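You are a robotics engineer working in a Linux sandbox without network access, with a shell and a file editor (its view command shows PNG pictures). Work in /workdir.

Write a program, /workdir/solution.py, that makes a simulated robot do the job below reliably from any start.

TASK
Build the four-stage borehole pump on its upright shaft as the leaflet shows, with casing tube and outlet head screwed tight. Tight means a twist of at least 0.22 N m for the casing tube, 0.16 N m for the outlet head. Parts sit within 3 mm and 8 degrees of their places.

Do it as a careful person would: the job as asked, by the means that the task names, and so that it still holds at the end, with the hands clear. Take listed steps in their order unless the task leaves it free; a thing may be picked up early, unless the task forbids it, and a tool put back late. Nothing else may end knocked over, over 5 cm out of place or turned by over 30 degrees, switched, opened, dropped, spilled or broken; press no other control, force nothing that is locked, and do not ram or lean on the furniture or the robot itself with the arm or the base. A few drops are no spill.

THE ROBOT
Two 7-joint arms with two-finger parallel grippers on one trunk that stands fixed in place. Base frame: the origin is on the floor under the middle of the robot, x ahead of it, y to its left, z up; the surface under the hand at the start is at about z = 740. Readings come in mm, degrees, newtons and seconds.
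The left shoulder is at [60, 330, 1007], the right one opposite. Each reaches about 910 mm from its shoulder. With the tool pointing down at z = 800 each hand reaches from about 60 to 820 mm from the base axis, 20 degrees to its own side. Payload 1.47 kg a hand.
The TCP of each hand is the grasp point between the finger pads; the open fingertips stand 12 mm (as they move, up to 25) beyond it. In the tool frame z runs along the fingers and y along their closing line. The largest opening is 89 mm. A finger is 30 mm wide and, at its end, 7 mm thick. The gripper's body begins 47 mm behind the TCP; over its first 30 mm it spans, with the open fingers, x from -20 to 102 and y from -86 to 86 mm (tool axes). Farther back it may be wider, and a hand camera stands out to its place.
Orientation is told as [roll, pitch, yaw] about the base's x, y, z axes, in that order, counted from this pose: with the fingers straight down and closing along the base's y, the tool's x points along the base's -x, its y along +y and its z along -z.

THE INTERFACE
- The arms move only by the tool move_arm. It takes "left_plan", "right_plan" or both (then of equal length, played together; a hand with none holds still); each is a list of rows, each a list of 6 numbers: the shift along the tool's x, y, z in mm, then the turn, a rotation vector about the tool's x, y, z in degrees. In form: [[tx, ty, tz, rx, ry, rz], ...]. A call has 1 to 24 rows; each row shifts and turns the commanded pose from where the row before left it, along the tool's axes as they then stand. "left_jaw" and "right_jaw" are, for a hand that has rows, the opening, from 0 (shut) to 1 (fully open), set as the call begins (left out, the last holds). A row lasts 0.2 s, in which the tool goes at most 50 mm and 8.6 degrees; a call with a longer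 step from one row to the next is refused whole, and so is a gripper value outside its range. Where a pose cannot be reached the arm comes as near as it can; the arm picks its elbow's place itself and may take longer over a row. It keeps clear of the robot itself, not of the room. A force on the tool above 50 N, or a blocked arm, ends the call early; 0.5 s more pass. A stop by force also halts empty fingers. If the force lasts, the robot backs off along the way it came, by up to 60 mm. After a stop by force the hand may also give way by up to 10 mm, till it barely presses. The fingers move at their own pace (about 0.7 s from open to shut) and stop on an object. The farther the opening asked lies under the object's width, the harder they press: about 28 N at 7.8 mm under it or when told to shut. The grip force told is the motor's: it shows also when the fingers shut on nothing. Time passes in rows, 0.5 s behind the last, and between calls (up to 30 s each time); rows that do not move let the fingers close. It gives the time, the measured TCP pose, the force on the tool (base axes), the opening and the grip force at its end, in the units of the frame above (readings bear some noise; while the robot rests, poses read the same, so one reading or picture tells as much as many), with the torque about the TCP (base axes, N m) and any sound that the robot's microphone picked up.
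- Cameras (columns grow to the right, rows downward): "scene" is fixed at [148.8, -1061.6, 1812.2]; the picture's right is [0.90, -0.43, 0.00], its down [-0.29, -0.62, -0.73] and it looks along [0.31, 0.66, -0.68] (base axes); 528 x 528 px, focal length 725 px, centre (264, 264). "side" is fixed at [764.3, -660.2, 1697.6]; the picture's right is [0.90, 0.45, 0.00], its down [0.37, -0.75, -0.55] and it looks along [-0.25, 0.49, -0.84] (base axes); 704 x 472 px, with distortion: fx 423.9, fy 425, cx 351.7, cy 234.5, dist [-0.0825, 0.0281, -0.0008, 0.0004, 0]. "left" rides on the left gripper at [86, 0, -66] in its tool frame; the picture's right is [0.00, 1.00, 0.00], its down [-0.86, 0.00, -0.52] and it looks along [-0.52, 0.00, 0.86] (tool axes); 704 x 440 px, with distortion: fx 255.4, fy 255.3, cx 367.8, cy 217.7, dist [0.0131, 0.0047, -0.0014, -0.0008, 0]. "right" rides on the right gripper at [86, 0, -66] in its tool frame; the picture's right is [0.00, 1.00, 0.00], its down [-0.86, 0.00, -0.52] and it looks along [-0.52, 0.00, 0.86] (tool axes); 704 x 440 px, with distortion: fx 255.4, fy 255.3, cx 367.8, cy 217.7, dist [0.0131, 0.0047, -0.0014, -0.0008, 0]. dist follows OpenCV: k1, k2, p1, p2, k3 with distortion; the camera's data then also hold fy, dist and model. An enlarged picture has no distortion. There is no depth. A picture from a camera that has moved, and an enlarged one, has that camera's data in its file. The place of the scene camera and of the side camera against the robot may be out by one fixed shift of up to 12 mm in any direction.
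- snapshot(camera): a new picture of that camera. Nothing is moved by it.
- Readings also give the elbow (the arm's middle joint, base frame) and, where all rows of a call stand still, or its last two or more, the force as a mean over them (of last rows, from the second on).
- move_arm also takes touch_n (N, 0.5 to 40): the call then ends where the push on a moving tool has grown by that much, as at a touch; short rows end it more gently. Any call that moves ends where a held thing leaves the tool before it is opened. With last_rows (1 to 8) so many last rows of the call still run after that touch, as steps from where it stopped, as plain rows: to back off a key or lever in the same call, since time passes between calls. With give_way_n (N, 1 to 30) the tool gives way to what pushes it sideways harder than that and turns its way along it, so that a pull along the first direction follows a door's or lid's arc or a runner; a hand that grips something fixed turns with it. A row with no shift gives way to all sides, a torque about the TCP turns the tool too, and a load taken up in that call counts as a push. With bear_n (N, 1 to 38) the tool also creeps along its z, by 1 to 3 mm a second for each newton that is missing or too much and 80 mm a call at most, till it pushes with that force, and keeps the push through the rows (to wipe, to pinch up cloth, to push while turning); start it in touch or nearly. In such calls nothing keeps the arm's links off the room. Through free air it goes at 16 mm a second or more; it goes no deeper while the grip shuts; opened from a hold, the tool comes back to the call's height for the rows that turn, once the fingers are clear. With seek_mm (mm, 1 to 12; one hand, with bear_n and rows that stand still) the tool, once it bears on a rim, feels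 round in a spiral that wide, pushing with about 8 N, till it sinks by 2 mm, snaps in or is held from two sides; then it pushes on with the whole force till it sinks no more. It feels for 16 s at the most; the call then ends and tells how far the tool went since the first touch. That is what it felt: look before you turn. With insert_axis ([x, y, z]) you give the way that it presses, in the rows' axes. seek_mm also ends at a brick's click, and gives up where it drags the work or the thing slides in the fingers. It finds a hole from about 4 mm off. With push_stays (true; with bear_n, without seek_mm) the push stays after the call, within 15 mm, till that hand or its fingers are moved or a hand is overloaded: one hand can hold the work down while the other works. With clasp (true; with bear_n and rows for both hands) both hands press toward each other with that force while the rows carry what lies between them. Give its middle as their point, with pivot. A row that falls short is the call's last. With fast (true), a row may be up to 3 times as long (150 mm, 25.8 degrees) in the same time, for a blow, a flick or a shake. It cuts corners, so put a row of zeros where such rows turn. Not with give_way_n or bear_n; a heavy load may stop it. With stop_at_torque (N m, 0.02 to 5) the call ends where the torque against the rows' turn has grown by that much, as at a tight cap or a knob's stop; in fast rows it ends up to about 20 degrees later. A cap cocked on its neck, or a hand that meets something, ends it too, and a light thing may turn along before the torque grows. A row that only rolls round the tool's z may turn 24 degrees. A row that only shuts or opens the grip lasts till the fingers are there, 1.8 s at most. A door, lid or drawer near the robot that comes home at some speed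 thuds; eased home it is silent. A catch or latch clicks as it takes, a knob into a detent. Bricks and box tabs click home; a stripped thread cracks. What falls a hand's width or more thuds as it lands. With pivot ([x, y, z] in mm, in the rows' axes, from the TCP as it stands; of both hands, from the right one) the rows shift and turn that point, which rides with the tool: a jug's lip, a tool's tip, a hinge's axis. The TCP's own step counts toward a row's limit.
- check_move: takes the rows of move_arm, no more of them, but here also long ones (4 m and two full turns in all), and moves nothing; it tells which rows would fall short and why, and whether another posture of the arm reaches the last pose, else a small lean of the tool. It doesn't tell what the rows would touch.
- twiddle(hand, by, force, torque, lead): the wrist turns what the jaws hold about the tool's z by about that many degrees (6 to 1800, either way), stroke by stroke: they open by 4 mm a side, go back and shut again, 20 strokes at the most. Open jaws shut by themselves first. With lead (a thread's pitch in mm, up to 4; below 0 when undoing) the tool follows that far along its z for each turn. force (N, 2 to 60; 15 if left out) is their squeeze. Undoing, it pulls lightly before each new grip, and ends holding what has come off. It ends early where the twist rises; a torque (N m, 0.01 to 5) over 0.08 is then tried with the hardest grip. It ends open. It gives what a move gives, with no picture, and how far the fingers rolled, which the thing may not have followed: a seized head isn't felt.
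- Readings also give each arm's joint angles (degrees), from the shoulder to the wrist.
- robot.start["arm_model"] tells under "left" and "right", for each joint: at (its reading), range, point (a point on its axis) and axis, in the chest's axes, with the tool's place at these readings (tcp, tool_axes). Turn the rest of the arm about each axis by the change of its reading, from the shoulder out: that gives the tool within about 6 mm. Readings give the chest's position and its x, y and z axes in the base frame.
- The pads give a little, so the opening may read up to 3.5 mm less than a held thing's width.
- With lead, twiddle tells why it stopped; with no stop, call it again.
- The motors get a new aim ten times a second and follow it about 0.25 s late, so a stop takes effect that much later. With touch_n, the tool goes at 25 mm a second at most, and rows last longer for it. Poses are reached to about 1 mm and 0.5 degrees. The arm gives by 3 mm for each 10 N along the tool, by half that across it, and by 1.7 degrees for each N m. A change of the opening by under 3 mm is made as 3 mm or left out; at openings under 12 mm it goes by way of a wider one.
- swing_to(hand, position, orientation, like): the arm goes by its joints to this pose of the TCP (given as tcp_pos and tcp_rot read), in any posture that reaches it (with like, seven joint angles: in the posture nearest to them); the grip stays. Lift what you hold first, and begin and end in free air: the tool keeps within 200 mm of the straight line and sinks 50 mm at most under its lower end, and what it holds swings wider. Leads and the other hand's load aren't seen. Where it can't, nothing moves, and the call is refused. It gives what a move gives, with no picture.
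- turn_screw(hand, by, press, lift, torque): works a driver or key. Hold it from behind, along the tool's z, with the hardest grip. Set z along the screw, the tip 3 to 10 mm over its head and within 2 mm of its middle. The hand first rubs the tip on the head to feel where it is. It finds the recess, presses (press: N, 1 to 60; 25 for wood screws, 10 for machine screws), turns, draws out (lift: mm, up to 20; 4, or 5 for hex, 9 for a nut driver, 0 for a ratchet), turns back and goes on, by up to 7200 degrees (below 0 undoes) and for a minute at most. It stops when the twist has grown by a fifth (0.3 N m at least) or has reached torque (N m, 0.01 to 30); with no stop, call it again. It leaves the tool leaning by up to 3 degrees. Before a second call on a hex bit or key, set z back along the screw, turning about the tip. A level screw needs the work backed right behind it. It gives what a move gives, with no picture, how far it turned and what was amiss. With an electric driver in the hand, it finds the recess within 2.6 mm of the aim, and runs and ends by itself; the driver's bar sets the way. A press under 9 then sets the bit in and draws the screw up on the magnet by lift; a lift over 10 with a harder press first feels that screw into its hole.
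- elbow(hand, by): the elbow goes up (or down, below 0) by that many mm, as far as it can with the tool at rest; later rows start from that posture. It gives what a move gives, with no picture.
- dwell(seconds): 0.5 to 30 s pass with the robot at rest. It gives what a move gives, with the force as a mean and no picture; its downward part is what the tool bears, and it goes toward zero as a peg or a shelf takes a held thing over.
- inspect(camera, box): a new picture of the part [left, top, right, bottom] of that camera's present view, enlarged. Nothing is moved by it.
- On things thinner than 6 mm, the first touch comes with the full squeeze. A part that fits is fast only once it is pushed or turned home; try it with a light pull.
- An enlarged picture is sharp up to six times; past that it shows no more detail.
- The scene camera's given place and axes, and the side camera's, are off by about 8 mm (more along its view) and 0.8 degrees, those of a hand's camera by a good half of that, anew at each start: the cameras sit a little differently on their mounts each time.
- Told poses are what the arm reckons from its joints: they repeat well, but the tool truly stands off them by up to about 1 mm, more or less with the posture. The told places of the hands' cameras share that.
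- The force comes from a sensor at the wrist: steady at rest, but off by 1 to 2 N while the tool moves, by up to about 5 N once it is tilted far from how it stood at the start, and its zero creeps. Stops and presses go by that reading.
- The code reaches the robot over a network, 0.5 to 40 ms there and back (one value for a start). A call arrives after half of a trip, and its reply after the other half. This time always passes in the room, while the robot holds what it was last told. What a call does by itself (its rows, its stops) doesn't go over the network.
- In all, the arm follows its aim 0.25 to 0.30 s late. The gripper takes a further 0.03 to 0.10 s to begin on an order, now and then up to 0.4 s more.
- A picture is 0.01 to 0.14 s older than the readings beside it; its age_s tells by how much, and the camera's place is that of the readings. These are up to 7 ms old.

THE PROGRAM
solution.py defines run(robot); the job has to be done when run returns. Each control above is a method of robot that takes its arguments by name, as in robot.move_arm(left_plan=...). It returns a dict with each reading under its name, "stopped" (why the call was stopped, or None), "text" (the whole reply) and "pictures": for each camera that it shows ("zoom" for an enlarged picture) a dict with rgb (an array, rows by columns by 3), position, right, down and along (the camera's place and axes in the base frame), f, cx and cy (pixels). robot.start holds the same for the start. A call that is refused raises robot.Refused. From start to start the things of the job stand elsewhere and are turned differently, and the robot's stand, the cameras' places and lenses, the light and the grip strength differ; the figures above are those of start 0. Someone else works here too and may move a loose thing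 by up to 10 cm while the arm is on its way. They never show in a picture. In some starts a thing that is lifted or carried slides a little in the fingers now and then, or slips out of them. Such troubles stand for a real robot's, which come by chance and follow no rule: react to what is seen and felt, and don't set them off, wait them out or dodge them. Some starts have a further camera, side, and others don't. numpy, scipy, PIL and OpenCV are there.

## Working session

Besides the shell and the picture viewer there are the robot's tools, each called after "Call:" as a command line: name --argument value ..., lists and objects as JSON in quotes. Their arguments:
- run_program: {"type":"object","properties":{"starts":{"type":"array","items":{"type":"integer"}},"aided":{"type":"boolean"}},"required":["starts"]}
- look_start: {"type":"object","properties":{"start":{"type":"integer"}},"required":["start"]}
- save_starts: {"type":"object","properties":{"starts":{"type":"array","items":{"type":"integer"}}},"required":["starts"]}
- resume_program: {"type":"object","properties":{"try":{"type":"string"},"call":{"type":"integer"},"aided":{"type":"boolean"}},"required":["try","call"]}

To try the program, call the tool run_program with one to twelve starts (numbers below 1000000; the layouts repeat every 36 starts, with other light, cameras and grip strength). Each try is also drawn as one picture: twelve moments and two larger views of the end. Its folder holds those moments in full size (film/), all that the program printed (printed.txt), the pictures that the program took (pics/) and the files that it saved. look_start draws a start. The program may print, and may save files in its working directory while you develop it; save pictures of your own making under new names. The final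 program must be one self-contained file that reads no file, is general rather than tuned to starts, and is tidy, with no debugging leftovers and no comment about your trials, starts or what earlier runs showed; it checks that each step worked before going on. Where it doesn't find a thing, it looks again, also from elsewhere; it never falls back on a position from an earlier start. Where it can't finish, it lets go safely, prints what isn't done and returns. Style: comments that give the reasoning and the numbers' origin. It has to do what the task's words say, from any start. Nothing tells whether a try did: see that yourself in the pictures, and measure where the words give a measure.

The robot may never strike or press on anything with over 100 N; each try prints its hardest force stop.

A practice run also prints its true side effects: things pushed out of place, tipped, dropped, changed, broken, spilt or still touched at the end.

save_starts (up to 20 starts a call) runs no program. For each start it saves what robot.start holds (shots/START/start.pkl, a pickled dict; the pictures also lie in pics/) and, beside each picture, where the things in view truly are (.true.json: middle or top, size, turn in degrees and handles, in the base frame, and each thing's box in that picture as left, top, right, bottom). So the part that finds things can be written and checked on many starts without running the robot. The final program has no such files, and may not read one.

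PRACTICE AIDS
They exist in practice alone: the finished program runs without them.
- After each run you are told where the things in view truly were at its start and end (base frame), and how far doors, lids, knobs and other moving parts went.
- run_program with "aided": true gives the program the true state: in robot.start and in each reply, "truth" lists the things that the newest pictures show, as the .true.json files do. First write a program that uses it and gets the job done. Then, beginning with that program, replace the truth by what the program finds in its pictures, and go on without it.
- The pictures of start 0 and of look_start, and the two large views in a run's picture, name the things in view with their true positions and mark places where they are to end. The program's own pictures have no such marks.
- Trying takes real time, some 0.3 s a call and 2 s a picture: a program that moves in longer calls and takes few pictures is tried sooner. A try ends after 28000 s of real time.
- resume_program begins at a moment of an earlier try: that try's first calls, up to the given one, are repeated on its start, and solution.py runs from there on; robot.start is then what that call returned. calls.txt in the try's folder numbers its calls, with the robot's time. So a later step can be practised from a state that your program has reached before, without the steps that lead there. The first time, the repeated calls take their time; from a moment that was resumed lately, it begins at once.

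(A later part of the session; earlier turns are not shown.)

```bash
cd /workdir; cat src/30_hand.py src/40_bench.py
```

```text
# -------------------------------------------------------------------- motion

HAND_AT_ZERO = np.diag([-1.0, 1.0, -1.0])     # tool axes at roll = pitch = yaw = 0
CAMERA_ON_TOOL = np.array([86.0, 0.0, -66.0])
CAMERA_LOOK = np.array([-0.5176, 0.0, 0.8556])
STILL = [[0.0] * 6]
TOUCH = 6.0                                   # N; well over the 2 N that the sensor is off in motion
OVERSHOOT = 22.0                              # a touch is only felt for sure if the move would go on by 10 mm
OUT_OF_REACH = 1000.0                         # as a cost


@dataclass
class Grip:
    """A part in the fingers; its foot and its directions are in the tool's frame."""
    kind: Kind
    width: float
    foot: np.ndarray
    axis: np.ndarray
    upward: np.ndarray = None                 # what is to point up as it is set down, if not its axis
    flats: np.ndarray = None                  # the way that one flat of an impeller's bore faces

    def bottom(self, tool):
        """From the TCP to the point under the part's middle that is level with its lowest one."""
        axis = tool @ self.axis
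        return tool @ self.foot + self.kind.height / 2 * axis - self.kind.reach(-axis[2]) * UP

    def balls(self):
        end = min(15.0, self.kind.height / 2)
        return np.array([[*(self.foot + height * self.axis), np.hypot(self.kind.radius, end)]
                         for height in np.linspace(end, self.kind.height - end, 5)])


def posture_cost(joints):
    """Grows as the elbow folds up or stretches out, and as the wrist twists or straightens: a
    straight wrist has to spin round for small moves."""
    elbow, forearm, wrist, roll = joints[:, 3:].T
    return ((np.maximum(elbow - 140, 0) / 10) ** 2 + (np.maximum(60 - elbow, 0) / 15) ** 2
            + (forearm / 110) ** 4 + (roll / 110) ** 4 + (np.maximum(35 - np.abs(wrist), 0) / 8) ** 2)


def shortage(gaps):
    """Cost of the gaps at fingers, hand and arm; steep where one is much less than wanted."""
    return sum(30 * (np.maximum(wanted - gap, 0) / wanted) ** 2 for gap, wanted in zip(gaps, (7, 16, 30)))


class Hand:
    """One arm with its gripper and camera."""

    def __init__(self, robot, name):
        self.robot, self.name = robot, name
        self.side = 1 if name == "left" else -1
        start = robot.start
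        self.chain = Chain(start["arm_model"][name], np.array(start["chest position"]), self.side)
        self.camera = start["pictures"][name]
        self.mount = np.zeros(6)              # the camera's error on its mount, see find_mount()
        self.wood = None                      # the bench's colour, known once it is calibrated
        self.grip = None
        self.parking = np.array([380.0, self.side * 450.0, 1100.0]), attitude(self.side * 20, 15)
        self.read(start)
        self.aim = self.tcp, self.tool        # the commanded pose, from which rows count

    def read(self, reply):
        def told(key):
            return np.array(reply[f"{self.name}_{key}"], float)
        self.tcp, self.joints = told("tcp_pos"), told("joint angles")
        self.tool = Rotation.from_euler("xyz", told("tcp_rot"), degrees=True).as_matrix() @ HAND_AT_ZERO
        self.force, self.torque = told("contact_force"), told("ft_torque")
        self.opening = float(told("grip_width"))
        self.stopped = reply["stopped"]
        if self.stopped:
            self.aim = self.tcp, self.tool
        if self.grip and self.opening < self.grip.width - 4:
            note("LOST", self.name, self.tcp, self.opening)
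            self.grip = None
            raise Setback("it slipped out of the fingers")

    def foot(self):
        """Where the foot of the part in the fingers is."""
        return self.tcp + self.tool @ self.grip.foot

    def bottom(self):
        return self.tcp + self.grip.bottom(self.tool)

    # ---- moves along straight lines

    def rows(self, rows, opening=None, **options):
        if opening is not None:
            options[self.name + "_jaw"] = float(np.clip(opening / FULL_OPENING, 0, 1))
        reply = self.robot.move_arm(**{self.name + "_plan": rows}, **options)
        note_move("rows", self, reply, len(rows), options)
        self.read(reply)

    def line(self, tcp, tool=None, **options):
        """Go straight towards a pose. Returns False where the move was stopped."""
        start, axes = self.aim
        tool = axes if tool is None else tool
        spin = turn_of(axes.T @ tool)
        count = int(max(1, np.ceil(np.linalg.norm(tcp - start) / 40), np.ceil(np.linalg.norm(spin) / 8)))
        rows = [[*((axes @ turn(spin * i / count)).T @ (tcp - start) / count).tolist(), *(spin / count).tolist()]
                for i in range(count)]
        self.aim = np.array(tcp, float), tool
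        for first in range(0, count, 24):
            self.rows(rows[first:first + 24], **options)
            if self.stopped:
                return False
        return True

    def go(self, tcp, tool=None, within=1.2, **options):
        """Go straight to a pose through free air, and see that it is reached."""
        tool = self.aim[1] if tool is None else tool
        for _ in range(3):
            if not self.line(tcp, tool, **options):
                raise Setback("the hand was stopped on its way")
            if np.linalg.norm(self.tcp - tcp) > within:
                self.rest()
            if np.linalg.norm(self.tcp - tcp) <= within:
                return
            # In awkward postures the arm falls short and says nothing; rows then count from there.
            self.aim = self.tcp, self.tool
        if np.linalg.norm(self.tcp - tcp) > 2 * within:
            raise Setback("the arm does not reach")

    def rise(self, height):
        if self.aim[0][2] < height:
            self.go(at_height(self.aim[0], height), within=4)

    def lift(self, height):
        """Rise till what it holds, or else its fingertips, are this high over the bench."""
        lowest = self.bottom()[2] if self.grip else self.tcp[2] - 30
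        self.rise(self.tcp[2] + BENCH + height - lowest)

    def feel_down(self, depth):
        """Go down by so much at most; True where that ended at a touch."""
        return not self.line(self.aim[0] - depth * UP, touch_n=TOUCH)

    def jaws(self, opening):
        """Set the opening; opening the jaws lets go of what they hold."""
        if opening > self.opening:
            self.grip = None
        if abs(opening - self.opening) > 1:
            self.rows(STILL, opening)

    def take(self, grip):
        self.jaws(0)
        note("  shut", self.opening)
        # The pads give by up to 3.5 mm. The head is an octagon, which they may meet across its corners.
        if not -3.5 < self.opening - grip.width < (4.5 if grip.kind is HEAD else 2):
            raise Setback("the fingers have not closed on it")
        self.grip = grip

    def rest(self):
        """Stand still for a steady force reading."""
        self.rows(STILL * 2)
        return self.force

    # ---- judging ways

    def pedestal(self):
        return np.linspace(at_height(self.chain.shoulder, BENCH), self.chain.shoulder, 6)

    def parked_arm(self):
        """Points along the arm, from the shoulder to the camera, as it stands when parked."""
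        tcp, tool, points, _ = (value[0] for value in self.chain.forward(self.chain.solve(*self.parking)[0]))
        corners = np.array([*points[[0, 3, 4, 6]], tcp, tcp + tool @ CAMERA_ON_TOOL])
        return np.linspace(corners[:-1], corners[1:], 6).reshape(-1, 3)

    def clearance(self, room, joints, opening=None, grip=None):
        """For rows of postures: the least gap at the fingers, at the rest of the hand and at the arm."""
        tcp, tool, points, axes = self.chain.forward(np.reshape(joints, (-1, 7)))
        balls = hand_balls(self.opening if opening is None else opening)
        centres = tcp[:, None] + balls[:, :3] @ tool.transpose(0, 2, 1)
        gaps = room.gaps(centres, balls[:, 3])
        body = slice(FINGER_BALLS, None)
        gaps[:, body] = np.minimum(gaps[:, body], centres[:, body, 2] - balls[body, 3] - BENCH)
        if grip:
            load = grip.balls()
            gaps = np.hstack([gaps, room.gaps(tcp[:, None] + load[:, :3] @ tool.transpose(0, 2, 1), load[:, 3])])
        # The forearm lies along joint 5's axis, 343 mm long, and is thickest at the wrist.
        wrist, elbow = points[:, 4], points[:, 3]
        along = axes[:, 4] * np.sign(np.sum(axes[:, 4] * (elbow - wrist), 1, keepdims=True))
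        arm = np.stack([wrist + along * far for far in range(0, 350, 57)] + [elbow], 1)
        radii = np.array([62, 58, 52, 48, 48, 48, 48, 65])
        arm_gaps = np.minimum(room.gaps(arm, radii), arm[..., 2] - radii - BENCH)
        return gaps[:, :FINGER_BALLS].min(1), gaps[:, FINGER_BALLS:].min(1), arm_gaps.min(1)

    def carrying_costs(self, room, joints, grip, stops):
        """The worst cost met on straight lines from that posture through the stops, and that of the
        last posture. Each stop is a pair of TCPs and tool axes, with a row for each way to be judged."""
        joints = np.tile(joints, (len(stops[0][0]), 1))
        tcp, tool = self.chain.forward(joints)[:2]
        worst = np.zeros(len(joints))
        for next_tcp, next_tool in stops:
            spin = turn_of(tool.transpose(0, 2, 1) @ next_tool)
            steps = 1 + int(max(np.linalg.norm(next_tcp - tcp, axis=1).max() / 60, np.linalg.norm(spin, axis=1).max() / 15))
            for share in np.arange(1, steps + 1) / steps:
                joints, reached = self.chain.solve(tcp + share * (next_tcp - tcp), tool @ turn(share * spin), joints)
                gaps = self.clearance(room, joints, grip.width, grip)
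                cost = posture_cost(joints) + shortage(gaps) + OUT_OF_REACH * ~reached
                worst = np.maximum(worst, cost)
            tcp, tool = next_tcp, next_tool
        return worst + cost

    # ---- moves by the joints

    def swing(self, tcp, tool, joints):
        angles = Rotation.from_matrix(tool @ HAND_AT_ZERO).as_euler("xyz", degrees=True)
        reply = self.robot.swing_to(hand=self.name, position=tcp.tolist(), orientation=angles.tolist(),
                                    like=joints.tolist())
        self.aim = tcp, tool
        note_move("swing", self, reply, np.abs(reply[self.name + "_joint angles"] - joints).max())
        self.read(reply)
        if self.stopped:
            raise Setback("the hand was stopped on its way")

    def travel(self, room, tcp, tool, joints=None):
        """Take the empty hand to a pose by a way that is clear: a swing, with a straight rise
        before it and a straight descent after it where that is needed.

        Swings also put the arm back into a chosen posture; in rows alone, elbow and wrist
        drift until a joint is at its limit."""
        tcp = np.array(tcp, float)
        if joints is None:
            joints = self.chain.solve(tcp, tool)[0][0]
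        # A swing keeps clear of the robot itself, but a straight rise can run into the other arm.
        room, body = Room(room.blocks, room.leaflet), Room([], body=room.body)
        here, there = np.min(self.clearance(room, [self.joints, joints]), 0)
        if there < 0:
            raise Setback(f"the {self.name} hand has no room there")
        # The way should be 30 mm clear, or no tighter than its ends are.
        wanted = min(30.0, here - 3, there - 3)
        for height in (0, 950, 1000, 1050, 1100, 1150):
            start, end = (at_height(point, max(point[2], height)) for point in (self.aim[0], tcp))
            first, last = self.chain.solve([start, end], [self.aim[1], tool], [self.joints, joints])[0]
            postures = np.linspace([self.joints, first, last], [first, last, joints], 25).reshape(-1, 7)
            lowest = self.chain.forward(postures)[0][:, 2].min()
            before, risen = np.min(self.clearance(body, [self.joints, first]), 0)
            if (np.min(self.clearance(room, postures)) < wanted or lowest < min(tcp[2], self.tcp[2]) - 15
                    or risen < min(before, 0) - 10):
                continue
            if start[2] > self.aim[0][2] and not self.line(start):
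                raise Setback("the hand was stopped on its way")
            try:
                self.swing(end, tool, last)
            except self.robot.Refused as why:
                note("  refused", why, start, end)
                continue
            if end[2] > tcp[2]:
                self.go(tcp, within=4)
            return
        raise Setback(f"the {self.name} hand finds no clear way")

    # ---- pictures

    def pixels(self, points):
        """Roughly where the camera now sees these points; the lens distorts little."""
        across = np.array([0.0, 1.0, 0.0])
        axes = self.tool @ np.column_stack([across, np.cross(CAMERA_LOOK, across), CAMERA_LOOK])
        local = (points - self.tcp - self.tool @ CAMERA_ON_TOOL) @ axes - self.mount[:3]
        return local[..., :2] / local[..., 2:] * self.camera["f"] + [self.camera["cx"], self.camera["cy"]]

    def picture(self, box):
        reply = self.robot.inspect(camera=self.name, box=[int(round(edge)) for edge in box])
        return reply["pictures"]["zoom"]

    def wide_picture(self):
        """The middle of the camera's view, down to the fingertips."""
        middle, tips = self.pixels(self.tcp + self.tool @ [FINGER_HALF_WIDTH, 0, finger_reach(self.opening)])
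        return self.picture([middle - 220, 0, middle + 220, tips - 6])

    def close_up(self, point, radius):
        """An enlarged view that holds a ball of this radius round the point."""
        size = np.array(self.camera["rgb"].shape[1::-1])
        ray = unit(point - self.tcp - self.tool @ CAMERA_ON_TOOL)
        across = np.array([self.tool[:, 1], unit(np.cross(ray, self.tool[:, 1]))])
        pixels = self.pixels(point + radius * np.vstack([across, -across]))
        # Beyond six times, enlarging shows no more.
        half = size / 2 * np.clip((np.ptp(pixels, axis=0) / size).max(), 1 / 6, 1)
        middle = np.clip((pixels.min(0) + pixels.max(0)) / 2, half, size - half)
        note("  picture", self.name, point, radius)
        return View(self.picture([*(middle - half), *(middle + half)]), self.mount, self.wood)

    def calibrate(self, pictures):
        """Learn the camera's mount and the bench's colour, if these pictures agree well enough."""
        wood = np.median(np.vstack([picture["rgb"].reshape(-1, 3) for picture in pictures]), 0)
        mount, error = find_mount([View(picture, np.zeros(6), wood) for picture in pictures])
        note("calibrated", self.name, mount, error, wood)
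        if error < 0.6:
            self.mount, self.wood = mount, wood


# ------------------------------------------------------------ the bench's map

# Places of the right hand's camera (x, y, z, heading, lean) for a look round; the left hand's are
# their mirror image. They see every spot twice or more, lie well above all that stands on the
# bench, and differ enough in heading, lean and height to tell the camera's mount.
SURVEY = ((430, -420, 1130, -30, 10), (740, -400, 1120, -20, 16), (560, -300, 1060, 80, 16),
          (720, -150, 1120, 10, 22), (560, -80, 1180, -50, 25), (430, -150, 1130, 20, 16))
SECOND_SURVEY = ((400, -280, 1080, 10, 16), (600, -470, 1080, -40, 16), (800, -330, 1100, 0, 25),
                 (660, -250, 1060, 40, 16), (680, 0, 1080, 30, 22), (440, 0, 1080, 50, 16))
FRONT_SURVEY = ((330, -400, 1130, -20, 0), (300, -200, 1130, 60, 8), (130, -70, 1130, 90, 10), (110, 70, 1110, 90, 16))


def exposure(spots):
    """How much nearer than 300 mm to an edge of the bench these spots are: round parts can roll off."""
    return np.maximum(np.maximum(BENCH_FRONT + 300 - spots[..., 0], np.abs(spots[..., 1]) - FIELD[1, 1] + 300), 0)


class Bench:
    """What is known of the things on the bench, kept up to date by looking."""

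    def __init__(self, hands):
        self.hands = hands
        self.things = []                      # loose parts
        self.lifted = []                      # the last one that was lifted, as it stood
        self.stack = []                       # parts on the pump, as (kind, height of its foot)
        self.axis = None                      # foot of the pump's axis
        self.leaflet = None
        self.plate, self.trays = [], []       # blocks
        self.traces = {}                      # for a kind that is missing, places that have its colour
        self.tried = []                       # hands and places of their wrists, in the step at hand
        self.visited = []                     # places gone to for a part since one was last got hold of

    def stack_top(self):
        return max(height + kind.height for kind, height in [(BASE, 0), *self.stack])

    def top(self):
        """Height of the tallest thing on the bench, the leaflet aside."""
        return max(SHAFT_TOP, self.stack_top())

    def needed(self):
        """Kinds of the parts that should be loose on the bench."""
        return [kind for kind, _ in STEPS[len(self.stack):]]

    def all_of(self, kind):
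        return [thing for thing in self.things if thing.kind is kind]

    def other(self, hand):
        return self.hands[self.hands[0] is hand]

    def room(self, hand=None, without=None, pump=True):
        """The obstacles, with the robot's body as that hand meets it, if one is given.
        Until the pump is found, all the bench is taken to be as tall as its shaft."""
        if self.axis is None:
            return Room([block((0, 0), SHAFT_TOP, 2000)])
        # Other people's work, which is not mapped, begins about 700 mm to either side of the pump.
        blocks = self.trays + [block(self.axis + [200, side * 890, 0], 400, 0, 700, 400) for side in (1, -1)]
        for thing in self.things:
            shape = (0, thing.length(), 2 * thing.kind.radius, bearing(thing.axis)) if thing.lies() else (thing.kind.radius,)
            if thing is not without:
                blocks.append(block(thing.foot, thing.top(), *shape))
        if pump:
            blocks += [block(self.axis, 22, 35), block(self.axis, self.stack_top(), 30),
                       block(self.axis, SHAFT_TOP, SHAFT_RADIUS), *self.plate]
        body = np.vstack([hand.pedestal(), self.other(hand).pedestal(), self.other(hand).parked_arm()]) if hand else ()
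        return Room(blocks, self.leaflet, body)

    def repeats(self, hand, tcps, tools):
        """Cost of poses that are like one that has been tried in vain, so that a new try differs."""
        wrists = tcps - WRIST_TO_TCP * tools[..., 2]
        return sum(8.0 * (np.linalg.norm(wrists - wrist, axis=-1) < 90) for other, wrist in self.tried if other == hand.name)

    def visits(self, foot):
        return sum(np.linalg.norm((foot - other)[:2]) < 15 for other in self.visited)

    def fresh_traces(self, kind):
        """Where a missing part of this kind may yet be."""
        return [foot for foot in self.traces.get(kind, [])[:6]
                if self.missing()[kind] and foot[0] > BENCH_FRONT and not self.visits(foot)]

    def park(self, hand):
        """Take the hand up and aside, out of the other one's way."""
        if np.linalg.norm(hand.tcp - hand.parking[0]) > 10:
            hand.travel(self.room(hand), *hand.parking)

    def call(self, hand, tcp, tool, joints=None):
        """Bring this hand, open, to a pose, with the other one out of its way."""
        self.park(self.other(hand))
        hand.jaws(FULL_OPENING)
        hand.travel(self.room(hand), tcp, tool, joints)

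    def tour(self, hand, places):
        """Pictures from those of these places of the camera that the hand gets to."""
        pictures = []
        for x, y, z, heading, lean in places:
            tool = attitude(-hand.side * heading, lean)
            try:
                self.call(hand, np.array([x, -hand.side * y, z]) - tool @ CAMERA_ON_TOOL, tool)
            except Setback as why:
                note("  tour", why)
                continue
            pictures.append(hand.wide_picture())
        return pictures

    def survey(self):
        """Map the bench; look from further places if one of the needed parts is not found."""
        pictures = {hand: [] for hand in self.hands}
        for places in (SURVEY, SECOND_SURVEY, FRONT_SURVEY):
            for hand in self.hands:
                pictures[hand] += self.tour(hand, places)
                if hand.wood is None and pictures[hand]:
                    hand.calibrate(pictures[hand])
            if all(hand.wood is not None for hand in self.hands):
                self.draw_map([View(picture, hand.mount, hand.wood) for hand in self.hands for picture in pictures[hand]])
                if self.leaflet and not self.missing():
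                    return
        if self.axis is None:
            raise Setback("the pump's base is not found")

    def missing(self):
        return Counter(self.needed()) - Counter(thing.kind for thing in self.things)

    def draw_map(self, views):
        if self.axis is None:
            bases = find_standing(views, [BASE])
            if not bases:
                return
            self.axis = bases[0].foot
            self.plate = find_plate(views, self.axis)
        self.leaflet = find_leaflet(views, self.axis) or self.leaflet
        self.trays = find_trays(views)
        known, self.things = [thing for thing in self.lifted + self.things if thing.kind is TUBE and thing.sure], []
        self.add(find_standing(views, set(self.needed())))
        # What is still missing has been dropped, or is the tube.
        self.add(thing for thing in find_standing(views, set(self.missing()), BENCH + PLATE_HEIGHT)
                 if Room(self.plate).gaps(thing.foot, thing.kind.radius) < 0)
        for kind in self.missing().elements():
            self.traces[kind] = find_traces(views, kind, self.room(self.hands[0]))
            self.add(filter(None, [find_lying(views, kind, self.traces[kind])]))
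        # Which end of the tube is its top does not show, but is remembered unless it has turned much.
        for old, thing in itertools.product(known, self.things):
            along = old.axis @ thing.axis
            if thing.kind is TUBE and abs(along) > 0.7:
                thing.axis, thing.sure = np.sign(along) * thing.axis, True
        note("MAP", self.axis, self.leaflet, [kind.name for kind in self.missing()])
        for t in self.things: note("   ", t.kind.name, t.foot, t.score, t.axis)

    def add(self, things):
        """Put on the map as many of these as are missing, the clearest first."""
        for thing in sorted(things, key=lambda thing: -thing.score):
            if (self.missing()[thing.kind] and np.linalg.norm(thing.foot - self.axis) > 28 + thing.kind.radius
                    and all(np.linalg.norm(thing.foot - other.foot) > other.kind.radius for other in self.things)):
                self.things.append(thing)
            else:  # dev
                note("  ignored", thing.kind.name, thing.foot, thing.score)

    def add_newcomers(self, view, near):
        """Add what this view shows near there in places that were free: someone may have moved a part."""
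        room = self.room()
        newcomers = [thing for thing in find_standing([view], {thing.kind for thing in self.things} - {TUBE})
                     if np.linalg.norm(thing.foot - near) < 130 and room.gaps(thing.foot + UP, thing.kind.radius) > -3]
        for t in newcomers: note("  NEW", t.kind.name, t.foot, t.score)
        self.things += newcomers
        return newcomers

    @staticmethod
    def free_spots(room, kind, near, count=5):
        """Places with room all round for a part and the fingers, spread out, the handiest first."""
        spots = np.array([[x, y, BENCH] for x in range(400, 720, 20) for y in range(-460, 461, 20)], float)
        gaps = room.gaps(spots + UP, kind.radius)
        spots = spots[gaps >= min(52 + kind.height / 2, np.percentile(gaps, 97))]
        chosen = []
        for spot in sorted(spots, key=lambda spot: np.linalg.norm(spot - near) + 3 * exposure(spot)):
            if all(np.linalg.norm(spot - other) > 110 for other in chosen):
                chosen.append(spot)
        return np.array(chosen[:count])
```

```bash
cd /workdir; cat src/50_parts.py
```

```text
# ------------------------------------------------------------ planning a grasp

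# With the fingers leaning by 44 degrees, the shaft passes in front of the palm, so that a part can
# be carried all the way home, and the hand's camera stands almost straight above the part.
LEAN = 44.0
FITTING_LEANS = LEAN, 40, 50
HEADROOM = 20.0                               # under a part as it is carried over the pump
NUDGE = 55.0                                  # takes a ring right off another one
LOW_FLIGHT = 75.0                             # clears the lying tube and all other loose parts


@dataclass(frozen=True)
class Hold:
    """A way to take a part that is to be turned about the fingers' closing line."""
    lean: float         # of the fingers as they take it
    end_lean: float     # and as they let it go
    pad: tuple          # the point of the pads that takes it: its x, and how far behind the tips
    place: float = 0    # on the part's axis: from the middle of its wall towards the end that is on top


# The tube is held as near its middle as the palm allows, so that it does not droop.
TUBE_UP = [Hold(lean, end_lean, (0, 12), place) for lean, end_lean, place
           in ((-22, 68, 15), (-12, 78, 15), (0, 90, 18), (30, -60, 15), (40, -50, 26))]
TUBE_DOWN = [Hold(lean, lean - 90, (0, 12), place) for lean, place in ((78, 15), (68, 15), (60, 21))]
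# Beyond leans of 62 and -43 degrees the hand meets the bench. That is enough to take a ring past its
# tipping point; the head has to be laid on its side first.
RING_OVER = [Hold(62, -43, (-15, 2.3))]
RING_UP = [Hold(-30, 60, (-12, 2)), Hold(60, -30, (12, 2))]
BUSH_UP = [Hold(0, 60, (-11, 3))]
DISC_UP = [Hold(62, -38, (-3.5, 3)), Hold(-30, 62, (-3.5, 3))]
HEAD_UP = [Hold(62, -38, (-3, 6)), Hold(-30, 62, (-3, 6))]
HEAD_DOWN = [Hold(44, -27, (0, 8)), Hold(62, -9, (0, 8))]
# A fallen part that cannot be turned where it lies is first taken to a better spot.
AS_IT_LIES = [Hold(0, 0, (0, 4))]


@dataclass
class Grasp:
    cost: float
    thing: Thing = None
    hand: Hand = None
    tool: np.ndarray = None
    offset: np.ndarray = None                 # of the TCP from the thing's foot
    opening: float = None
    joints: np.ndarray = None
    grip: Grip = None


def cheapest(grasps):
    return min(grasps, key=lambda grasp: grasp.cost, default=Grasp(OUT_OF_REACH))


def judge_poses(bench, room, hand, thing, offsets, tools, opening):
    """Costs of taking a thing from these poses, coming from high above, and the postures there."""
    joints, reached = hand.chain.solve(thing.foot + offsets, tools)
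    raised, also = hand.chain.solve(at_height(thing.foot, BENCH + bench.top() + HEADROOM) + offsets, tools, joints)
    gaps = hand.clearance(room, joints, opening)
    costs = np.max([posture_cost(joints + share * (raised - joints)) for share in (0, 0.5, 1)], 0)
    costs += shortage(gaps) + shortage(hand.clearance(room, raised, FULL_OPENING))
    costs += bench.repeats(hand, thing.foot + offsets, tools)
    costs[~reached | ~also | (np.min(gaps, 0) < 0)] = OUT_OF_REACH
    return costs, joints


def upright_grasps(bench, thing, leans=FITTING_LEANS, lows=(0,), pump=True):
    """For each hand and opening, the best way to take an upright part with one of these leans.
    The fingers go as low as they may on that kind, or down to one of `lows` if that is higher."""
    kind, grasps = thing.kind, []
    ways = np.meshgrid(np.arange(-180.0, 180, 7.5), leans, np.unique(np.maximum(lows, kind.low)))
    headings, leans, lows = (values.ravel() for values in ways)
    # The pads' lowest corners take it a little behind its middle, where their edges have risen
    # by 1.8 mm at most; higher up on a part they have no such room.
    tools = attitude(headings, leans)
    behind = np.where(lows > kind.low, 0, 1.8 / np.tan(np.radians(np.maximum(leans, 22))))
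    offsets = np.outer(lows, UP) - behind[:, None] * level(headings) - tools @ [-FINGER_HALF_WIDTH, 0, finger_reach(kind.width)]
    for hand, play in itertools.product(bench.hands, (16, 9)):
        room = bench.room(hand, without=thing, pump=pump)
        costs, joints = judge_poses(bench, room, hand, thing, offsets, tools, kind.width + play)
        costs += np.abs(leans - LEAN) / 8 + (16 - play) / 3 + lows - kind.low
        i = costs.argmin()
        grip = Grip(kind, kind.width, -offsets[i] @ tools[i], UP @ tools[i])
        grasps.append(Grasp(costs[i], thing, hand, tools[i], offsets[i], kind.width + play, joints[i], grip))
    return grasps


def moving_grasps(bench, thing):
    """Ways to take a part that is only to be set down again. The fingers may then lean less, and
    may stay above the pump's plate."""
    if thing.upright():
        return upright_grasps(bench, thing, (LEAN, 31, 20, 12, 4), (0, PLATE_HEIGHT + 1.5))
    if thing.lies():
        holds = {TUBE: TUBE_UP, HEAD: HEAD_UP, IMPELLER: DISC_UP, POPPET: DISC_UP, SPACER: BUSH_UP, SLEEVE: BUSH_UP}
        return turning_grasps(bench, thing, holds.get(thing.kind, RING_UP) + AS_IT_LIES)
    return turning_grasps(bench, thing, {TUBE: TUBE_DOWN, HEAD: HEAD_DOWN}.get(thing.kind, RING_OVER))


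def turning_grasps(bench, thing, holds):
    """Ways to take a part by these holds, each with the cost of then setting it down turned."""
    kind, grasps, width = thing.kind, [], 2 * thing.kind.radius
    headings = bearing(thing.axis) + np.array([0, 180]) if thing.lies() else np.arange(-180.0, 180, 15)
    wall = thing.middle() - thing.foot + (kind.wall().mean() - kind.height / 2) * thing.axis
    for hand, hold in itertools.product(bench.hands, holds):
        room = bench.room(hand, without=thing)
        tools, upward = attitude(headings, np.full(len(headings), hold.lean)), UP @ attitude(0, hold.end_lean)
        # The end of the axis that is on top, for a part that lies once it has been turned.
        senses = np.sign((tools @ upward if thing.lies() else np.tile(UP, (len(tools), 1))) @ thing.axis)
        pad = [hold.pad[0], 0, finger_reach(width) - hold.pad[1]]
        offsets = wall + np.outer(hold.place * senses, thing.axis) - tools @ pad
        costs, joints = judge_poses(bench, room, hand, thing, offsets, tools, width + 16)
        for i in np.argsort(costs)[:2]:
            if costs[i] >= OUT_OF_REACH:
                break
            axis = thing.axis @ tools[i] * (-1 if senses[i] < 0 and thing.lies() and not thing.sure else 1)
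            if thing.lies() and axis @ upward < 0.3:
                costs[i] += 40                # it will have to be turned again
            middle = (thing.middle() - thing.foot - offsets[i]) @ tools[i]
            grip = Grip(kind, width, middle - kind.height / 2 * axis, axis, upward)
            cost = costs[i] + setting_plan(bench, room, hand, joints[i], grip)[0]
            grasps.append(Grasp(cost, thing, hand, tools[i], offsets[i], width + 16, joints[i], grip))
    return grasps


def uprighted(tool, direction):
    """The tool's axes, turned by the least that makes this direction of the tool point up."""
    return Rotation.align_vectors([UP], [tool @ direction])[0].as_matrix() @ tool


def setting_plan(bench, room, hand, joints, grip):
    """The best way, from that posture, to set what the hand holds down on a free spot: its cost,
    the TCP at the touch, the height at which it is carried, and the tool's axes."""
    tcp, held = (value[0] for value in hand.chain.forward(joints[None])[:2])
    tool = uprighted(held, grip.axis if grip.upward is None else grip.upward)
    ways = itertools.product(bench.free_spots(room, grip.kind, tcp), (LOW_FLIGHT, bench.top() + HEADROOM), range(-120, 121, 30))
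    spots, heights, turns = (np.array(column) for column in zip(*ways))
    spins = turn(np.outer(turns, UP))
    ends, tools = spots - spins @ grip.bottom(tool), spins @ tool
    starts = tcp + np.outer(np.maximum(BENCH + heights - (tcp + grip.bottom(held))[2], 0), UP)
    stops = [(starts, np.tile(held, (len(starts), 1, 1))), (ends + np.outer(heights, UP), tools), (ends, tools)]
    # Short, low ways that end far from the bench's edges are liked best.
    costs = hand.carrying_costs(room, joints, grip, stops) + exposure(spots) / 15
    costs += np.linalg.norm(ends - tcp, axis=1) / 300 + np.abs(turns) / 100 + heights / 50
    best = costs.argmin()
    return costs[best], ends[best], heights[best], tools[best]


# ------------------------------------------------------ picking up, setting down

def locate(view, thing, reach):
    """Correct a thing's place by this view, which has to show it within `reach` of there."""
    if thing.lies():
        seen = fit_lying([view], thing.kind, thing.foot, bearing(thing.axis), reach)
        foot, score, there = seen.foot, seen.score, seen.score > 0.3
        note("  turned by", wrap(bearing(seen.axis) - bearing(thing.axis)))
    else:
        foot, score = fit([view], round_outline(thing.rings()), thing.foot, (reach, reach, 0))
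        there = score > 0.5
    note("  located", foot - thing.foot, score, there)
    if not there:
        raise Setback("it is not where it was")
    thing.foot = foot


def come_above(bench, grasp, height):
    """Bring the open hand to where it would be with the part lifted to this height."""
    hand, foot = grasp.hand, grasp.thing.foot
    bench.tried.append((hand.name, foot + grasp.offset - WRIST_TO_TCP * grasp.tool[:, 2]))
    bench.visited.append(foot)
    above = at_height(foot, BENCH + height) + grasp.offset
    bench.call(hand, above, grasp.tool, hand.chain.solve(above, grasp.tool, grasp.joints)[0][0])


def approach(bench, grasp):
    """Bring the hand high over a part and look at it. Returns whether all is as mapped."""
    hand, thing = grasp.hand, grasp.thing
    note("TAKE", thing.kind.name, thing.foot, thing.axis, hand.name, "heading", bearing(grasp.tool[:, 1]) + 90, "lean", np.degrees(np.arcsin(grasp.tool[2, 0])), grasp.opening, grasp.cost)
    come_above(bench, grasp, bench.top() + HEADROOM)
    view, upright = hand.close_up(thing.focus(), thing.extent() + 16), thing.upright()
    if thing.kind.underside and not thing.lies():
        # It may have been dropped, and from afar its two faces look much alike.
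        faces = [replace(thing, axis=axis) for axis in (UP, -UP)]
        note("  faces", *[fit([view], round_outline(face.rings()), face.foot, (6, 6, 0))[1] for face in faces])
        thing.axis = max(faces, key=lambda face: fit([view], round_outline(face.rings()), face.foot, (6, 6, 0))[1]).axis
    locate(view, thing, 6)
    return not bench.add_newcomers(hand.close_up(thing.focus(), 110), thing.foot) and thing.upright() == upright


def pick_up(bench, grasp):
    """Close the fingers on the part that the hand has approached."""
    hand, thing, kind = grasp.hand, grasp.thing, grasp.thing.kind
    hand.go(thing.foot + grasp.offset + LOW_FLIGHT * UP, within=4, opening=grasp.opening)
    if not thing.upright():
        # From lower down, the camera would see it at too flat an angle, or not at all.
        locate(hand.close_up(thing.focus(), thing.extent() + 25), thing, 4)
    # The last stretch is felt, from above the tallest loose thing.
    if not hand.line(thing.foot + grasp.offset, touch_n=TOUCH):
        raise Setback("something is in the fingers' way")
    if thing.upright():
        view = hand.close_up(thing.focus(), kind.radius + 10)
        locate(view, thing, 4)
        if kind is IMPELLER:
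            grasp.grip.flats = level(find_bore(view, thing.foot, 0, 30)) @ hand.tool
    if np.linalg.norm(thing.foot + grasp.offset - hand.tcp) > 1.2:
        hand.go(thing.foot + grasp.offset)
    hand.take(grasp.grip)
    # The jaws centre the part along their closing line.
    hand.grip.foot += (thing.foot + grasp.offset - hand.tcp) @ hand.tool * [1, 0, 1]
    bench.things.remove(thing)
    bench.lifted, bench.visited = [thing], []


def find_bore(view, foot, heading, reach):
    """The heading of one of the flats in an impeller's bore."""
    start = *(foot + IMPELLER.height * UP), heading
    (*_, heading), score = fit([view], polygon_outline(6, BORE_APOTHEM), start, (1, 1, 0, reach))
    note("  bore", heading - start[3], score)
    if score < 0.35:
        raise Setback("its bore does not show")
    return heading


def set_down(bench, hand):
    """Set what the hand holds down on a free spot of the bench. Returns whether it is known to
    rest there as it was held, and has not been left to tip over."""
    grip = hand.grip
    cost, end, height, tool = setting_plan(bench, bench.room(hand), hand, hand.joints, grip)
    note("SET DOWN", grip.kind.name, cost, end + grip.bottom(tool), height, tool @ grip.axis)
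    hand.lift(height)
    hand.go(end + height * UP, tool, within=4)
    if not hand.feel_down(height + OVERSHOOT):
        raise Setback("it does not touch the bench")
    note("  stood", hand.bottom() - end - grip.bottom(tool))
    axis = hand.tool @ grip.axis
    rest = max((UP, -UP, grip.kind.toppled(bearing(axis))), key=lambda rest: rest @ axis)
    bench.things.append(Thing(grip.kind, at_height(hand.bottom(), BENCH), rest, sure=True))
    hand.jaws(FULL_OPENING)
    hand.rise(end[2] + 90)
    return axis @ rest > np.cos(np.radians(5))


def nudge(bench, thing):
    """Push a part a little way with the fingertips. That frees one which cannot be taken, or
    not even made out, because it leans on something or lies against it."""
    turns = np.arange(0.0, 360, 30)
    ways, headings, leans, lows = (values.ravel() for values in np.meshgrid(turns, turns, (10, LEAN), (3, 9)))
    tools, ways = attitude(headings, leans), level(ways)
    touch = np.outer(lows, UP) - thing.extent() * ways - tools @ [-FINGER_HALF_WIDTH, 0, finger_reach(0)]
    starts, goals, choices = touch - 16 * ways, thing.foot + NUDGE * ways, []
    for hand in bench.hands:
        costs, joints = judge_poses(bench, bench.room(hand), hand, thing, starts, tools, 0)
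        room = bench.room(hand, without=thing)
        for far in np.linspace(0, NUDGE, 3):
            costs += judge_poses(bench, room, hand, thing, touch + far * ways, tools, 0)[0] / 3
        # It should come to lie in the open, and not nearer to an edge.
        costs += exposure(goals) / 15 + lows / 3 - np.minimum(room.gaps(goals + UP, thing.extent()), 40)
        i = costs.argmin()
        choices.append((Grasp(costs[i], thing, hand, tools[i], starts[i], 0, joints[i]), ways[i]))
    push, way = min(choices, key=lambda choice: choice[0].cost)
    note("NUDGE", thing.kind.name, thing.foot, push.hand.name, way, push.tool[:, 2], push.cost)
    if push.cost > OUT_OF_REACH / 4:
        bench.visited.append(thing.foot)
        raise Setback("it cannot be reached")
    hand, start = push.hand, thing.foot + push.offset
    come_above(bench, push, bench.top() + HEADROOM)
    hand.go(start + LOW_FLIGHT * UP, within=4, opening=0)
    if hand.line(start, touch_n=TOUCH):
        hand.line(start + (16 + NUDGE) * way, touch_n=2 * TOUCH)
        hand.line(hand.aim[0] - 10 * way)
    hand.lift(bench.top() + HEADROOM)
```

```bash
cd /workdir; cat src/55_stack.py
```

```text
# ------------------------------------------------------------ building the pump

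SEATED = 1.7            # heights by touch are good to 1.4 mm; a part that rides on a rim is 3 mm high
ABSENT = 6.0            # where a part is not there, the fingers go 8 mm lower or more
TRIES = 10              # of one step in a row
MOST_UNDONE = 8         # parts taken off again, in all
MOST_HANDLINGS = 8      # of one part on the bench, in one try

# What shows the axis once the shaft's tip is covered.
GUIDES = {SPIDER: SLEEVE, SEAT: SPIDER, POPPET: SEAT, TUBE: SEAT, HEAD: TUBE}


class Builder:
    """Carries out the leaflet's steps."""

    def __init__(self, robot):
        self.robot = robot
        self.hands = [Hand(robot, "right"), Hand(robot, "left")]
        self.bench = Bench(self.hands)
        self.loose = False                    # whether the last part that went on has yet to be tightened
        self.unwanted = 0                     # so many of the last parts have to come off again
        self.undone = 0
        self.flats = 0.0                      # heading of one of the shaft's flats

    def left_to_do(self):
        """The steps from here to the end, as (words, method)."""
        stack = [kind for kind, _ in self.bench.stack]
        kept = len(stack) - self.unwanted
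        steps = [(f"take off the {kind.name}", self.take_off) for kind in reversed(stack[kept:])]
        if self.loose and not self.unwanted:
            steps.append((f"tighten the {stack[-1].name}", self.tighten))
        for kind, _ in STEPS[kept:]:
            steps.append((f"fit the {kind.name}", self.fit))
            if kind in TIGHT:
                steps.append((f"tighten the {kind.name}", self.tighten))
        return steps

    def build(self):
        """Do what is left to do, until all is done or a step has failed time and again."""
        failures = 0
        while self.left_to_do() and failures < TRIES and self.undone <= MOST_UNDONE:
            words, step = self.left_to_do()[0]
            if not failures: checkpoint(self, f"{len(self.bench.stack)}{words[0]}{words[1]}")  # dev
            try:
                if failures or self.bench.axis is None:
                    self.clear_hands()
                    self.bench.survey()
                step()
                failures, self.bench.tried = 0, []
            except (Setback, self.robot.Refused) as why:
                print(f"{words}: {why}")
                note("SETBACK", words, why)
                failures += 1

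    def clear_hands(self):
        """Take the hands straight up out of whatever they are in, and set down what they hold."""
        for hand in self.hands:
            if not hand.grip:
                hand.jaws(hand.opening + 10)
            hand.lift(self.bench.top() + HEADROOM)
            if hand.grip:
                set_down(self.bench, hand)

    # ---- adding a part

    def fit(self):
        """Put the next part on the pump."""
        bench = self.bench
        kind, height = STEPS[len(bench.stack)]
        if bench.missing()[kind] and not (bench.visits(bench.axis) and (bench.all_of(kind) or bench.fresh_traces(kind))):
            # A part that left the fingers and is not on the bench may have gone down the shaft.
            hand, axis = self.come_over_pump(kind, height), bench.axis
            excess = self.press(hand, kind, height)
        else:
            hand = self.fetch(kind)
            axis = self.bring_over(hand, height)
            excess = self.lower(hand, axis, height)
            if kind is HEAD and excess < -THREAD_TRAVEL / 2:
                self.reject(1, "the head finds no thread, so the tube is upside down")
                self.clear_hands()
                return
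            hand.jaws(hand.opening + 8)
            if abs(excess) > SEATED:
                excess = self.press(hand, kind, height)
        hand.rise(hand.tcp[2] + bench.top() + HEADROOM - height - max(excess, 0))
        if excess < -ABSENT:
            raise Setback("it is not in its place")
        placed = excess < SEATED and self.shows_in_place(hand, kind, axis + height * UP)
        bench.stack.append((kind, height if placed else height + excess))
        self.loose = kind in TIGHT
        if not placed:
            self.reject(1, f"the {kind.name} has not gone home")

    def reject(self, count, why):
        print(why.capitalize())
        note("REJECT", count, why)
        self.unwanted = count

    def fetch(self, kind):
        """Pick up a part of this kind, ready to be fitted; returns the hand that holds it. One that
        is not upright is first turned, and one that is hard to get at is stood on a free spot."""
        bench, moved = self.bench, False
        for _ in range(MOST_HANDLINGS):
            if bench.fresh_traces(kind):
                bench.things.append(Thing(kind, bench.fresh_traces(kind)[0]))
                nudge(bench, bench.things[-1])
                bench.survey()
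            things = bench.all_of(kind)
            if not things:
                raise Setback("it is not found")
            grasp = fitting = cheapest(grasp for thing in things if thing.upright() for grasp in upright_grasps(bench, thing))
            if fitting.cost > 15 and not moved:
                moving = cheapest(grasp for thing in things for grasp in moving_grasps(bench, thing))
                grasp = moving if moving.cost < fitting.cost - 8 else fitting
            if grasp.cost > 60:
                # It may have fallen against another part, which then has to go first.
                near = [other for other in bench.things if other.kind is not kind
                        and any(np.linalg.norm(other.foot - thing.foot) < other.extent() + 70 for thing in things)]
                grasp = cheapest([grasp, *(grasp for other in near for grasp in moving_grasps(bench, other))])
            if grasp.cost >= OUT_OF_REACH or bench.visits(grasp.thing.foot) > 2:
                nudge(bench, things[0] if grasp.cost >= OUT_OF_REACH else grasp.thing)
                bench.survey()
            elif approach(bench, grasp):
                pick_up(bench, grasp)
                if grasp is fitting:
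                    return grasp.hand
                moved = grasp.thing in things and grasp.thing.upright()
                if not set_down(bench, grasp.hand):
                    bench.survey()
        raise Setback("it does not come to stand upright")

    def bring_over(self, hand, height):
        """Bring the held part onto the axis, just above the pump and with its bore turned to fit.
        Part and axis are measured from one pose, so that the arm's and the camera's errors cancel."""
        bench, grip = self.bench, hand.grip
        hand.lift(bench.top() + HEADROOM)
        turns = np.arange(-150.0, 151, 10)
        if grip.kind is IMPELLER:
            turns = wrap(self.flats - bearing(hand.tool @ grip.flats), 60) + np.arange(-120, 121, 60)
        tools = turn(np.outer(turns, UP)) @ hand.aim[1]
        homes = bench.axis + height * UP - tools @ grip.foot
        # The camera looks past the front of the part, or down through the tube.
        back = 0 if grip.kind is TUBE else grip.kind.radius + 16
        lookouts = homes + (bench.top() + 15 - height) * UP - back * level(bearing(tools[:, :, 1]) + 90)
        costs = hand.carrying_costs(bench.room(hand, pump=False), hand.joints, grip, [(lookouts, tools), (homes, tools)])
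        best = np.argmin(costs + np.abs(turns) / 100)
        note("  carry", turns[best], costs[best])
        if costs[best] >= OUT_OF_REACH:
            raise Setback("it cannot be brought to the pump as it is held")
        hand.go(lookouts[best], tools[best], within=4)
        self.measure_load(hand)
        axis = self.find_axis(hand, grip.kind)
        tool = hand.aim[1]
        if grip.kind is IMPELLER:
            tool = turn(wrap(self.flats - bearing(hand.tool @ grip.flats), 60) * UP) @ tool
        tool = uprighted(tool, grip.axis)
        hand.go(axis + (bench.top() + 12) * UP - tool @ grip.foot, tool)
        return axis

    def measure_load(self, hand):
        """See where the part sits in the fingers."""
        grip, kind, expected = hand.grip, hand.grip.kind, hand.foot()
        view = hand.close_up(Thing(kind, expected).focus(), kind.radius + 10)
        outline = held_outline(kind, hand.tool[:, 1])
        # From above, height shows only as size: to about 1.5 mm, and not at all for small parts.
        # So it counts as having slid up or down only where that fits clearly better.
        slides = np.arange(-9, 4, 1.5) if kind.radius > 10 else [0]
        fits = {slide: fit([view], outline, expected + slide * UP, (4, 4, 0)) for slide in slides}
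        slide = max(slides, key=lambda slide: fits[slide][1] + 0.08 * (abs(slide) < 2))
        foot, score = fits[slide if abs(slide) > 2 else 0]
        note("  held", foot - expected, score)
        if score < 0.4:
            raise Setback("it does not sit right in the fingers")
        if kind is TUBE:
            # Its lower rim shows from inside, and tells whether it hangs straight.
            rim, score = fit([view], round_outline([(kind.rings[0][0], 0)]), foot, (4, 4, 0))
            note("  rim", rim - foot, score)
            if score > 0.5:
                grip.axis, foot = unit(foot + kind.height * UP - rim) @ hand.tool, rim
        grip.foot = (foot - hand.tcp) @ hand.tool
        if kind is IMPELLER:
            grip.flats = level(find_bore(view, foot, bearing(hand.tool @ grip.flats), 12)) @ hand.tool

    def find_axis(self, hand, kind):
        """The foot of the pump's axis as this hand's camera sees it."""
        axis = self.bench.axis
        if kind in GUIDES:
            guide = Thing(GUIDES[kind], axis + dict(self.bench.stack)[GUIDES[kind]] * UP)
            view = hand.close_up(guide.focus(), guide.kind.radius + 8)
            seen, score = fit([view], round_outline(guide.rings()[:2]), guide.foot, (4, 4, 0))
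        else:
            view = hand.close_up(axis + SHAFT_TOP * UP, 15)
            start = *(axis + SHAFT_TOP * UP), 0
            (*seen, self.flats), score = fit([view], polygon_outline(6, TIP_APOTHEM), start, (4, 4, 0, 30))
        note("  axis", hand.name, at_height(seen, BENCH) - axis, self.flats, score)
        if score < 0.45:
            raise Setback("the pump's axis does not show")
        # Each sighting has its pose's error of a millimetre or two; their mean is better than the map.
        self.bench.axis = axis + at_height(seen - axis, 0) / 3
        return at_height(seen, BENCH)

    def lower(self, hand, axis, height):
        """Take the held part down the axis till it touches. Returns how far above its own height
        that was; a little too high, it may be home all the same, having slid down in the fingers."""
        def excess():
            return hand.foot()[2] - BENCH - height
        for attempt in range(3):
            if attempt:
                hand.go(hand.tcp + at_height(axis - hand.foot(), 3))
            touched = hand.feel_down(excess() + OVERSHOOT)
            note("  down", touched, excess(), hand.foot() - axis)
            if not touched or abs(excess()) > SEATED:
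                self.measure_load(hand)
            if touched and excess() < SEATED:
                break
        note("PUT", hand.grip.kind.name, height, excess())
        if not touched or excess() > 12:
            raise Setback("it does not go home")
        return excess()

    def come_over_pump(self, kind, height):
        """Bring an empty hand over the axis, as if it had brought this part, and return it."""
        bench = self.bench
        grasp = cheapest(upright_grasps(bench, Thing(kind, bench.axis + height * UP), pump=False))
        come_above(bench, grasp, max(bench.top(), height + kind.height) + 2 * HEADROOM - kind.low)
        return grasp.hand

    def press(self, hand, kind, height):
        """Press on a part with the fingertips' lowest edges; returns how far above its height it is."""
        if kind in (SLEEVE, POPPET):
            return 0.0                        # a press could flick these off, and a picture tells enough
        radius, face, _ = kind.bands[0]
        # The tips' edges are 4 mm long, and have to pass the shaft, or the base's rim above the strainer.
        opening = kind.width - 3 if kind is STRAINER else max(2 * radius - 4, 2 * SHAFT_RADIUS + 1.5)
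        edge = hand.aim[1] @ [-FINGER_HALF_WIDTH, 0, finger_reach(opening)]
        goal = self.bench.axis + (height + face) * UP - edge
        hand.go(at_height(hand.aim[0], max(hand.aim[0][2], goal[2] + 15)), within=4)
        hand.go(at_height(goal, hand.aim[0][2]), opening=max(opening, 4 * SHAFT_RADIUS))
        if hand.line(goal + 15 * UP, touch_n=TOUCH):
            hand.go(goal + 15 * UP, opening=opening)
            hand.feel_down(15 + OVERSHOOT)
        excess = hand.tcp[2] - goal[2]
        note("  pressed", kind.name, hand.stopped is not None, excess)
        hand.go(hand.aim[0] + 4 * UP, within=4, opening=kind.width + 12)
        return excess

    def shows_in_place(self, hand, kind, home):
        hand.go(hand.aim[0] - 8 * level(bearing(hand.tool[:, 1]) + 90), within=4, opening=FULL_OPENING)
        view = hand.close_up(home + kind.height * UP, kind.radius + 12)
        foot, score = fit([view], round_outline(kind.rings), home, (3, 3, 4.5 if kind is HEAD else 0))
        note("  placed", foot - home, score)
        # The shaft hides half of the spacer, and some of an impeller.
        return score > {SPACER: 0.3, IMPELLER: 0.45}.get(kind, 0.6) and np.linalg.norm((foot - home)[:2]) < 3

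    # ---- screwing, and taking off

    def tighten(self):
        """Turn the tube or the head down till it holds more than the twist asked."""
        kind, height = self.bench.stack[-1]
        # A third more than asked allows for the sensor's error and for the thread's settling.
        turned, stopped = self.twiddle(1, TIGHT[kind] * 4 / 3)
        if stopped and "rose to the torque" not in stopped:
            raise Setback("the turning was stopped")
        if not stopped:
            self.reject(2 if kind is HEAD else 1, f"the {kind.name} finds no thread")
        elif turned < 0.6 * 360 * THREAD_TRAVEL / THREAD_LEAD:
            self.reject(1, f"the {kind.name} jams on its thread")
        else:
            self.bench.stack[-1], self.loose = (kind, height - THREAD_TRAVEL), False

    def twiddle(self, sense, torque):
        """Turn the tube or the head from above until something ends that, or for twice as long as
        its thread can be, and let go of it. Returns how far it has turned, and why that ended."""
        bench = self.bench
        kind, height = bench.stack[-1]
        # The pads then lie on the tube's wall below its thread, or on the head's flats.
        tcp = bench.axis + (height + kind.height - (12 if kind is TUBE else -8)) * UP
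        tools = attitude(np.arange(-180.0, 180, 5), np.zeros(72))
        choices = []
        for hand in self.hands:
            joints, reached = hand.chain.solve(np.tile(tcp, (len(tools), 1)), tools)
            # With the last joint at zero, the strokes can be long in both directions.
            costs = posture_cost(joints) + (joints[:, 6] / 20) ** 2 + OUT_OF_REACH * ~reached
            choices.append((costs.min(), hand, tools[costs.argmin()], joints[costs.argmin()]))
        _, hand, tool, joints = min(choices, key=lambda choice: choice[0])
        bench.call(hand, tcp + 60 * UP, tool, hand.chain.solve(tcp + 60 * UP, tool, joints)[0][0])
        if not hand.line(tcp, touch_n=TOUCH, opening=kind.width + 20):
            raise Setback("something is in the fingers' way")
        turned = 0
        for _ in range(3):
            reply = self.robot.twiddle(hand=hand.name, by=sense * 720, force=20, torque=torque, lead=sense * THREAD_LEAD)
            note_move("twiddle", hand, reply, reply["fingers rolled"])
            hand.read(reply)
            hand.aim = hand.tcp, hand.tool
            turned += abs(reply["fingers rolled"])
            if hand.stopped:
                break
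        note("SCREWED", kind.name, turned, hand.stopped)
        hand.jaws(FULL_OPENING)
        hand.rise(hand.tcp[2] + 60)
        return turned, reply["stopped"]

    def take_off(self):
        """Take the last part off the pump again, and set it down."""
        bench = self.bench
        kind, height = bench.stack[-1]
        if kind in TIGHT:
            self.twiddle(-1, 3 * TIGHT[kind])
            height = dict(STEPS)[kind]
        hand = self.come_over_pump(kind, height)
        tool = hand.aim[1]
        tcp = bench.axis + (height + kind.low) * UP - tool @ [-FINGER_HALF_WIDTH, 0, finger_reach(kind.width)]
        hand.go(at_height(tcp, hand.aim[0][2]), opening=kind.width + 12)
        hand.line(tcp, touch_n=TOUCH)
        # From here on it counts as a loose part, wherever it may be.
        bench.stack.pop()
        self.unwanted, self.undone, self.loose = self.unwanted - 1, self.undone + 1, False
        upward, foot = UP @ hand.tool, (bench.axis + height * UP - hand.tcp) @ hand.tool
        # The tube's ends look alike, but only one takes the head: it goes back on the other way up.
        foot, axis = (foot + kind.height * upward, -upward) if kind is TUBE else (foot, upward)
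        hand.take(Grip(kind, kind.width, foot, axis, upward))
        bench.lifted = [Thing(kind, bench.axis, hand.tool @ hand.grip.axis, sure=True)]
        # Slowly, so that nothing under it is dragged along.
        if not hand.line(hand.aim[0] + (bench.top() + 5 - height) * UP, touch_n=2 * TOUCH):
            hand.jaws(hand.opening + 10)
            raise Setback("it does not come off")
        self.clear_hands()


def run(robot):
    robot = Counting(robot)  # dev
    builder = Builder(robot)
    finish(builder)


def finish(builder):
    robot = builder.robot
    builder.build()
    left = [words for words, _ in builder.left_to_do()]
    print("Not done: " + ", ".join(left) if left else "The pump is built; casing tube and outlet head are tight.")
    try:
        builder.clear_hands()
        for hand in builder.hands:
            builder.bench.park(hand)
    except (Setback, robot.Refused) as why:
        print("The hands could not be taken aside:", why)
```

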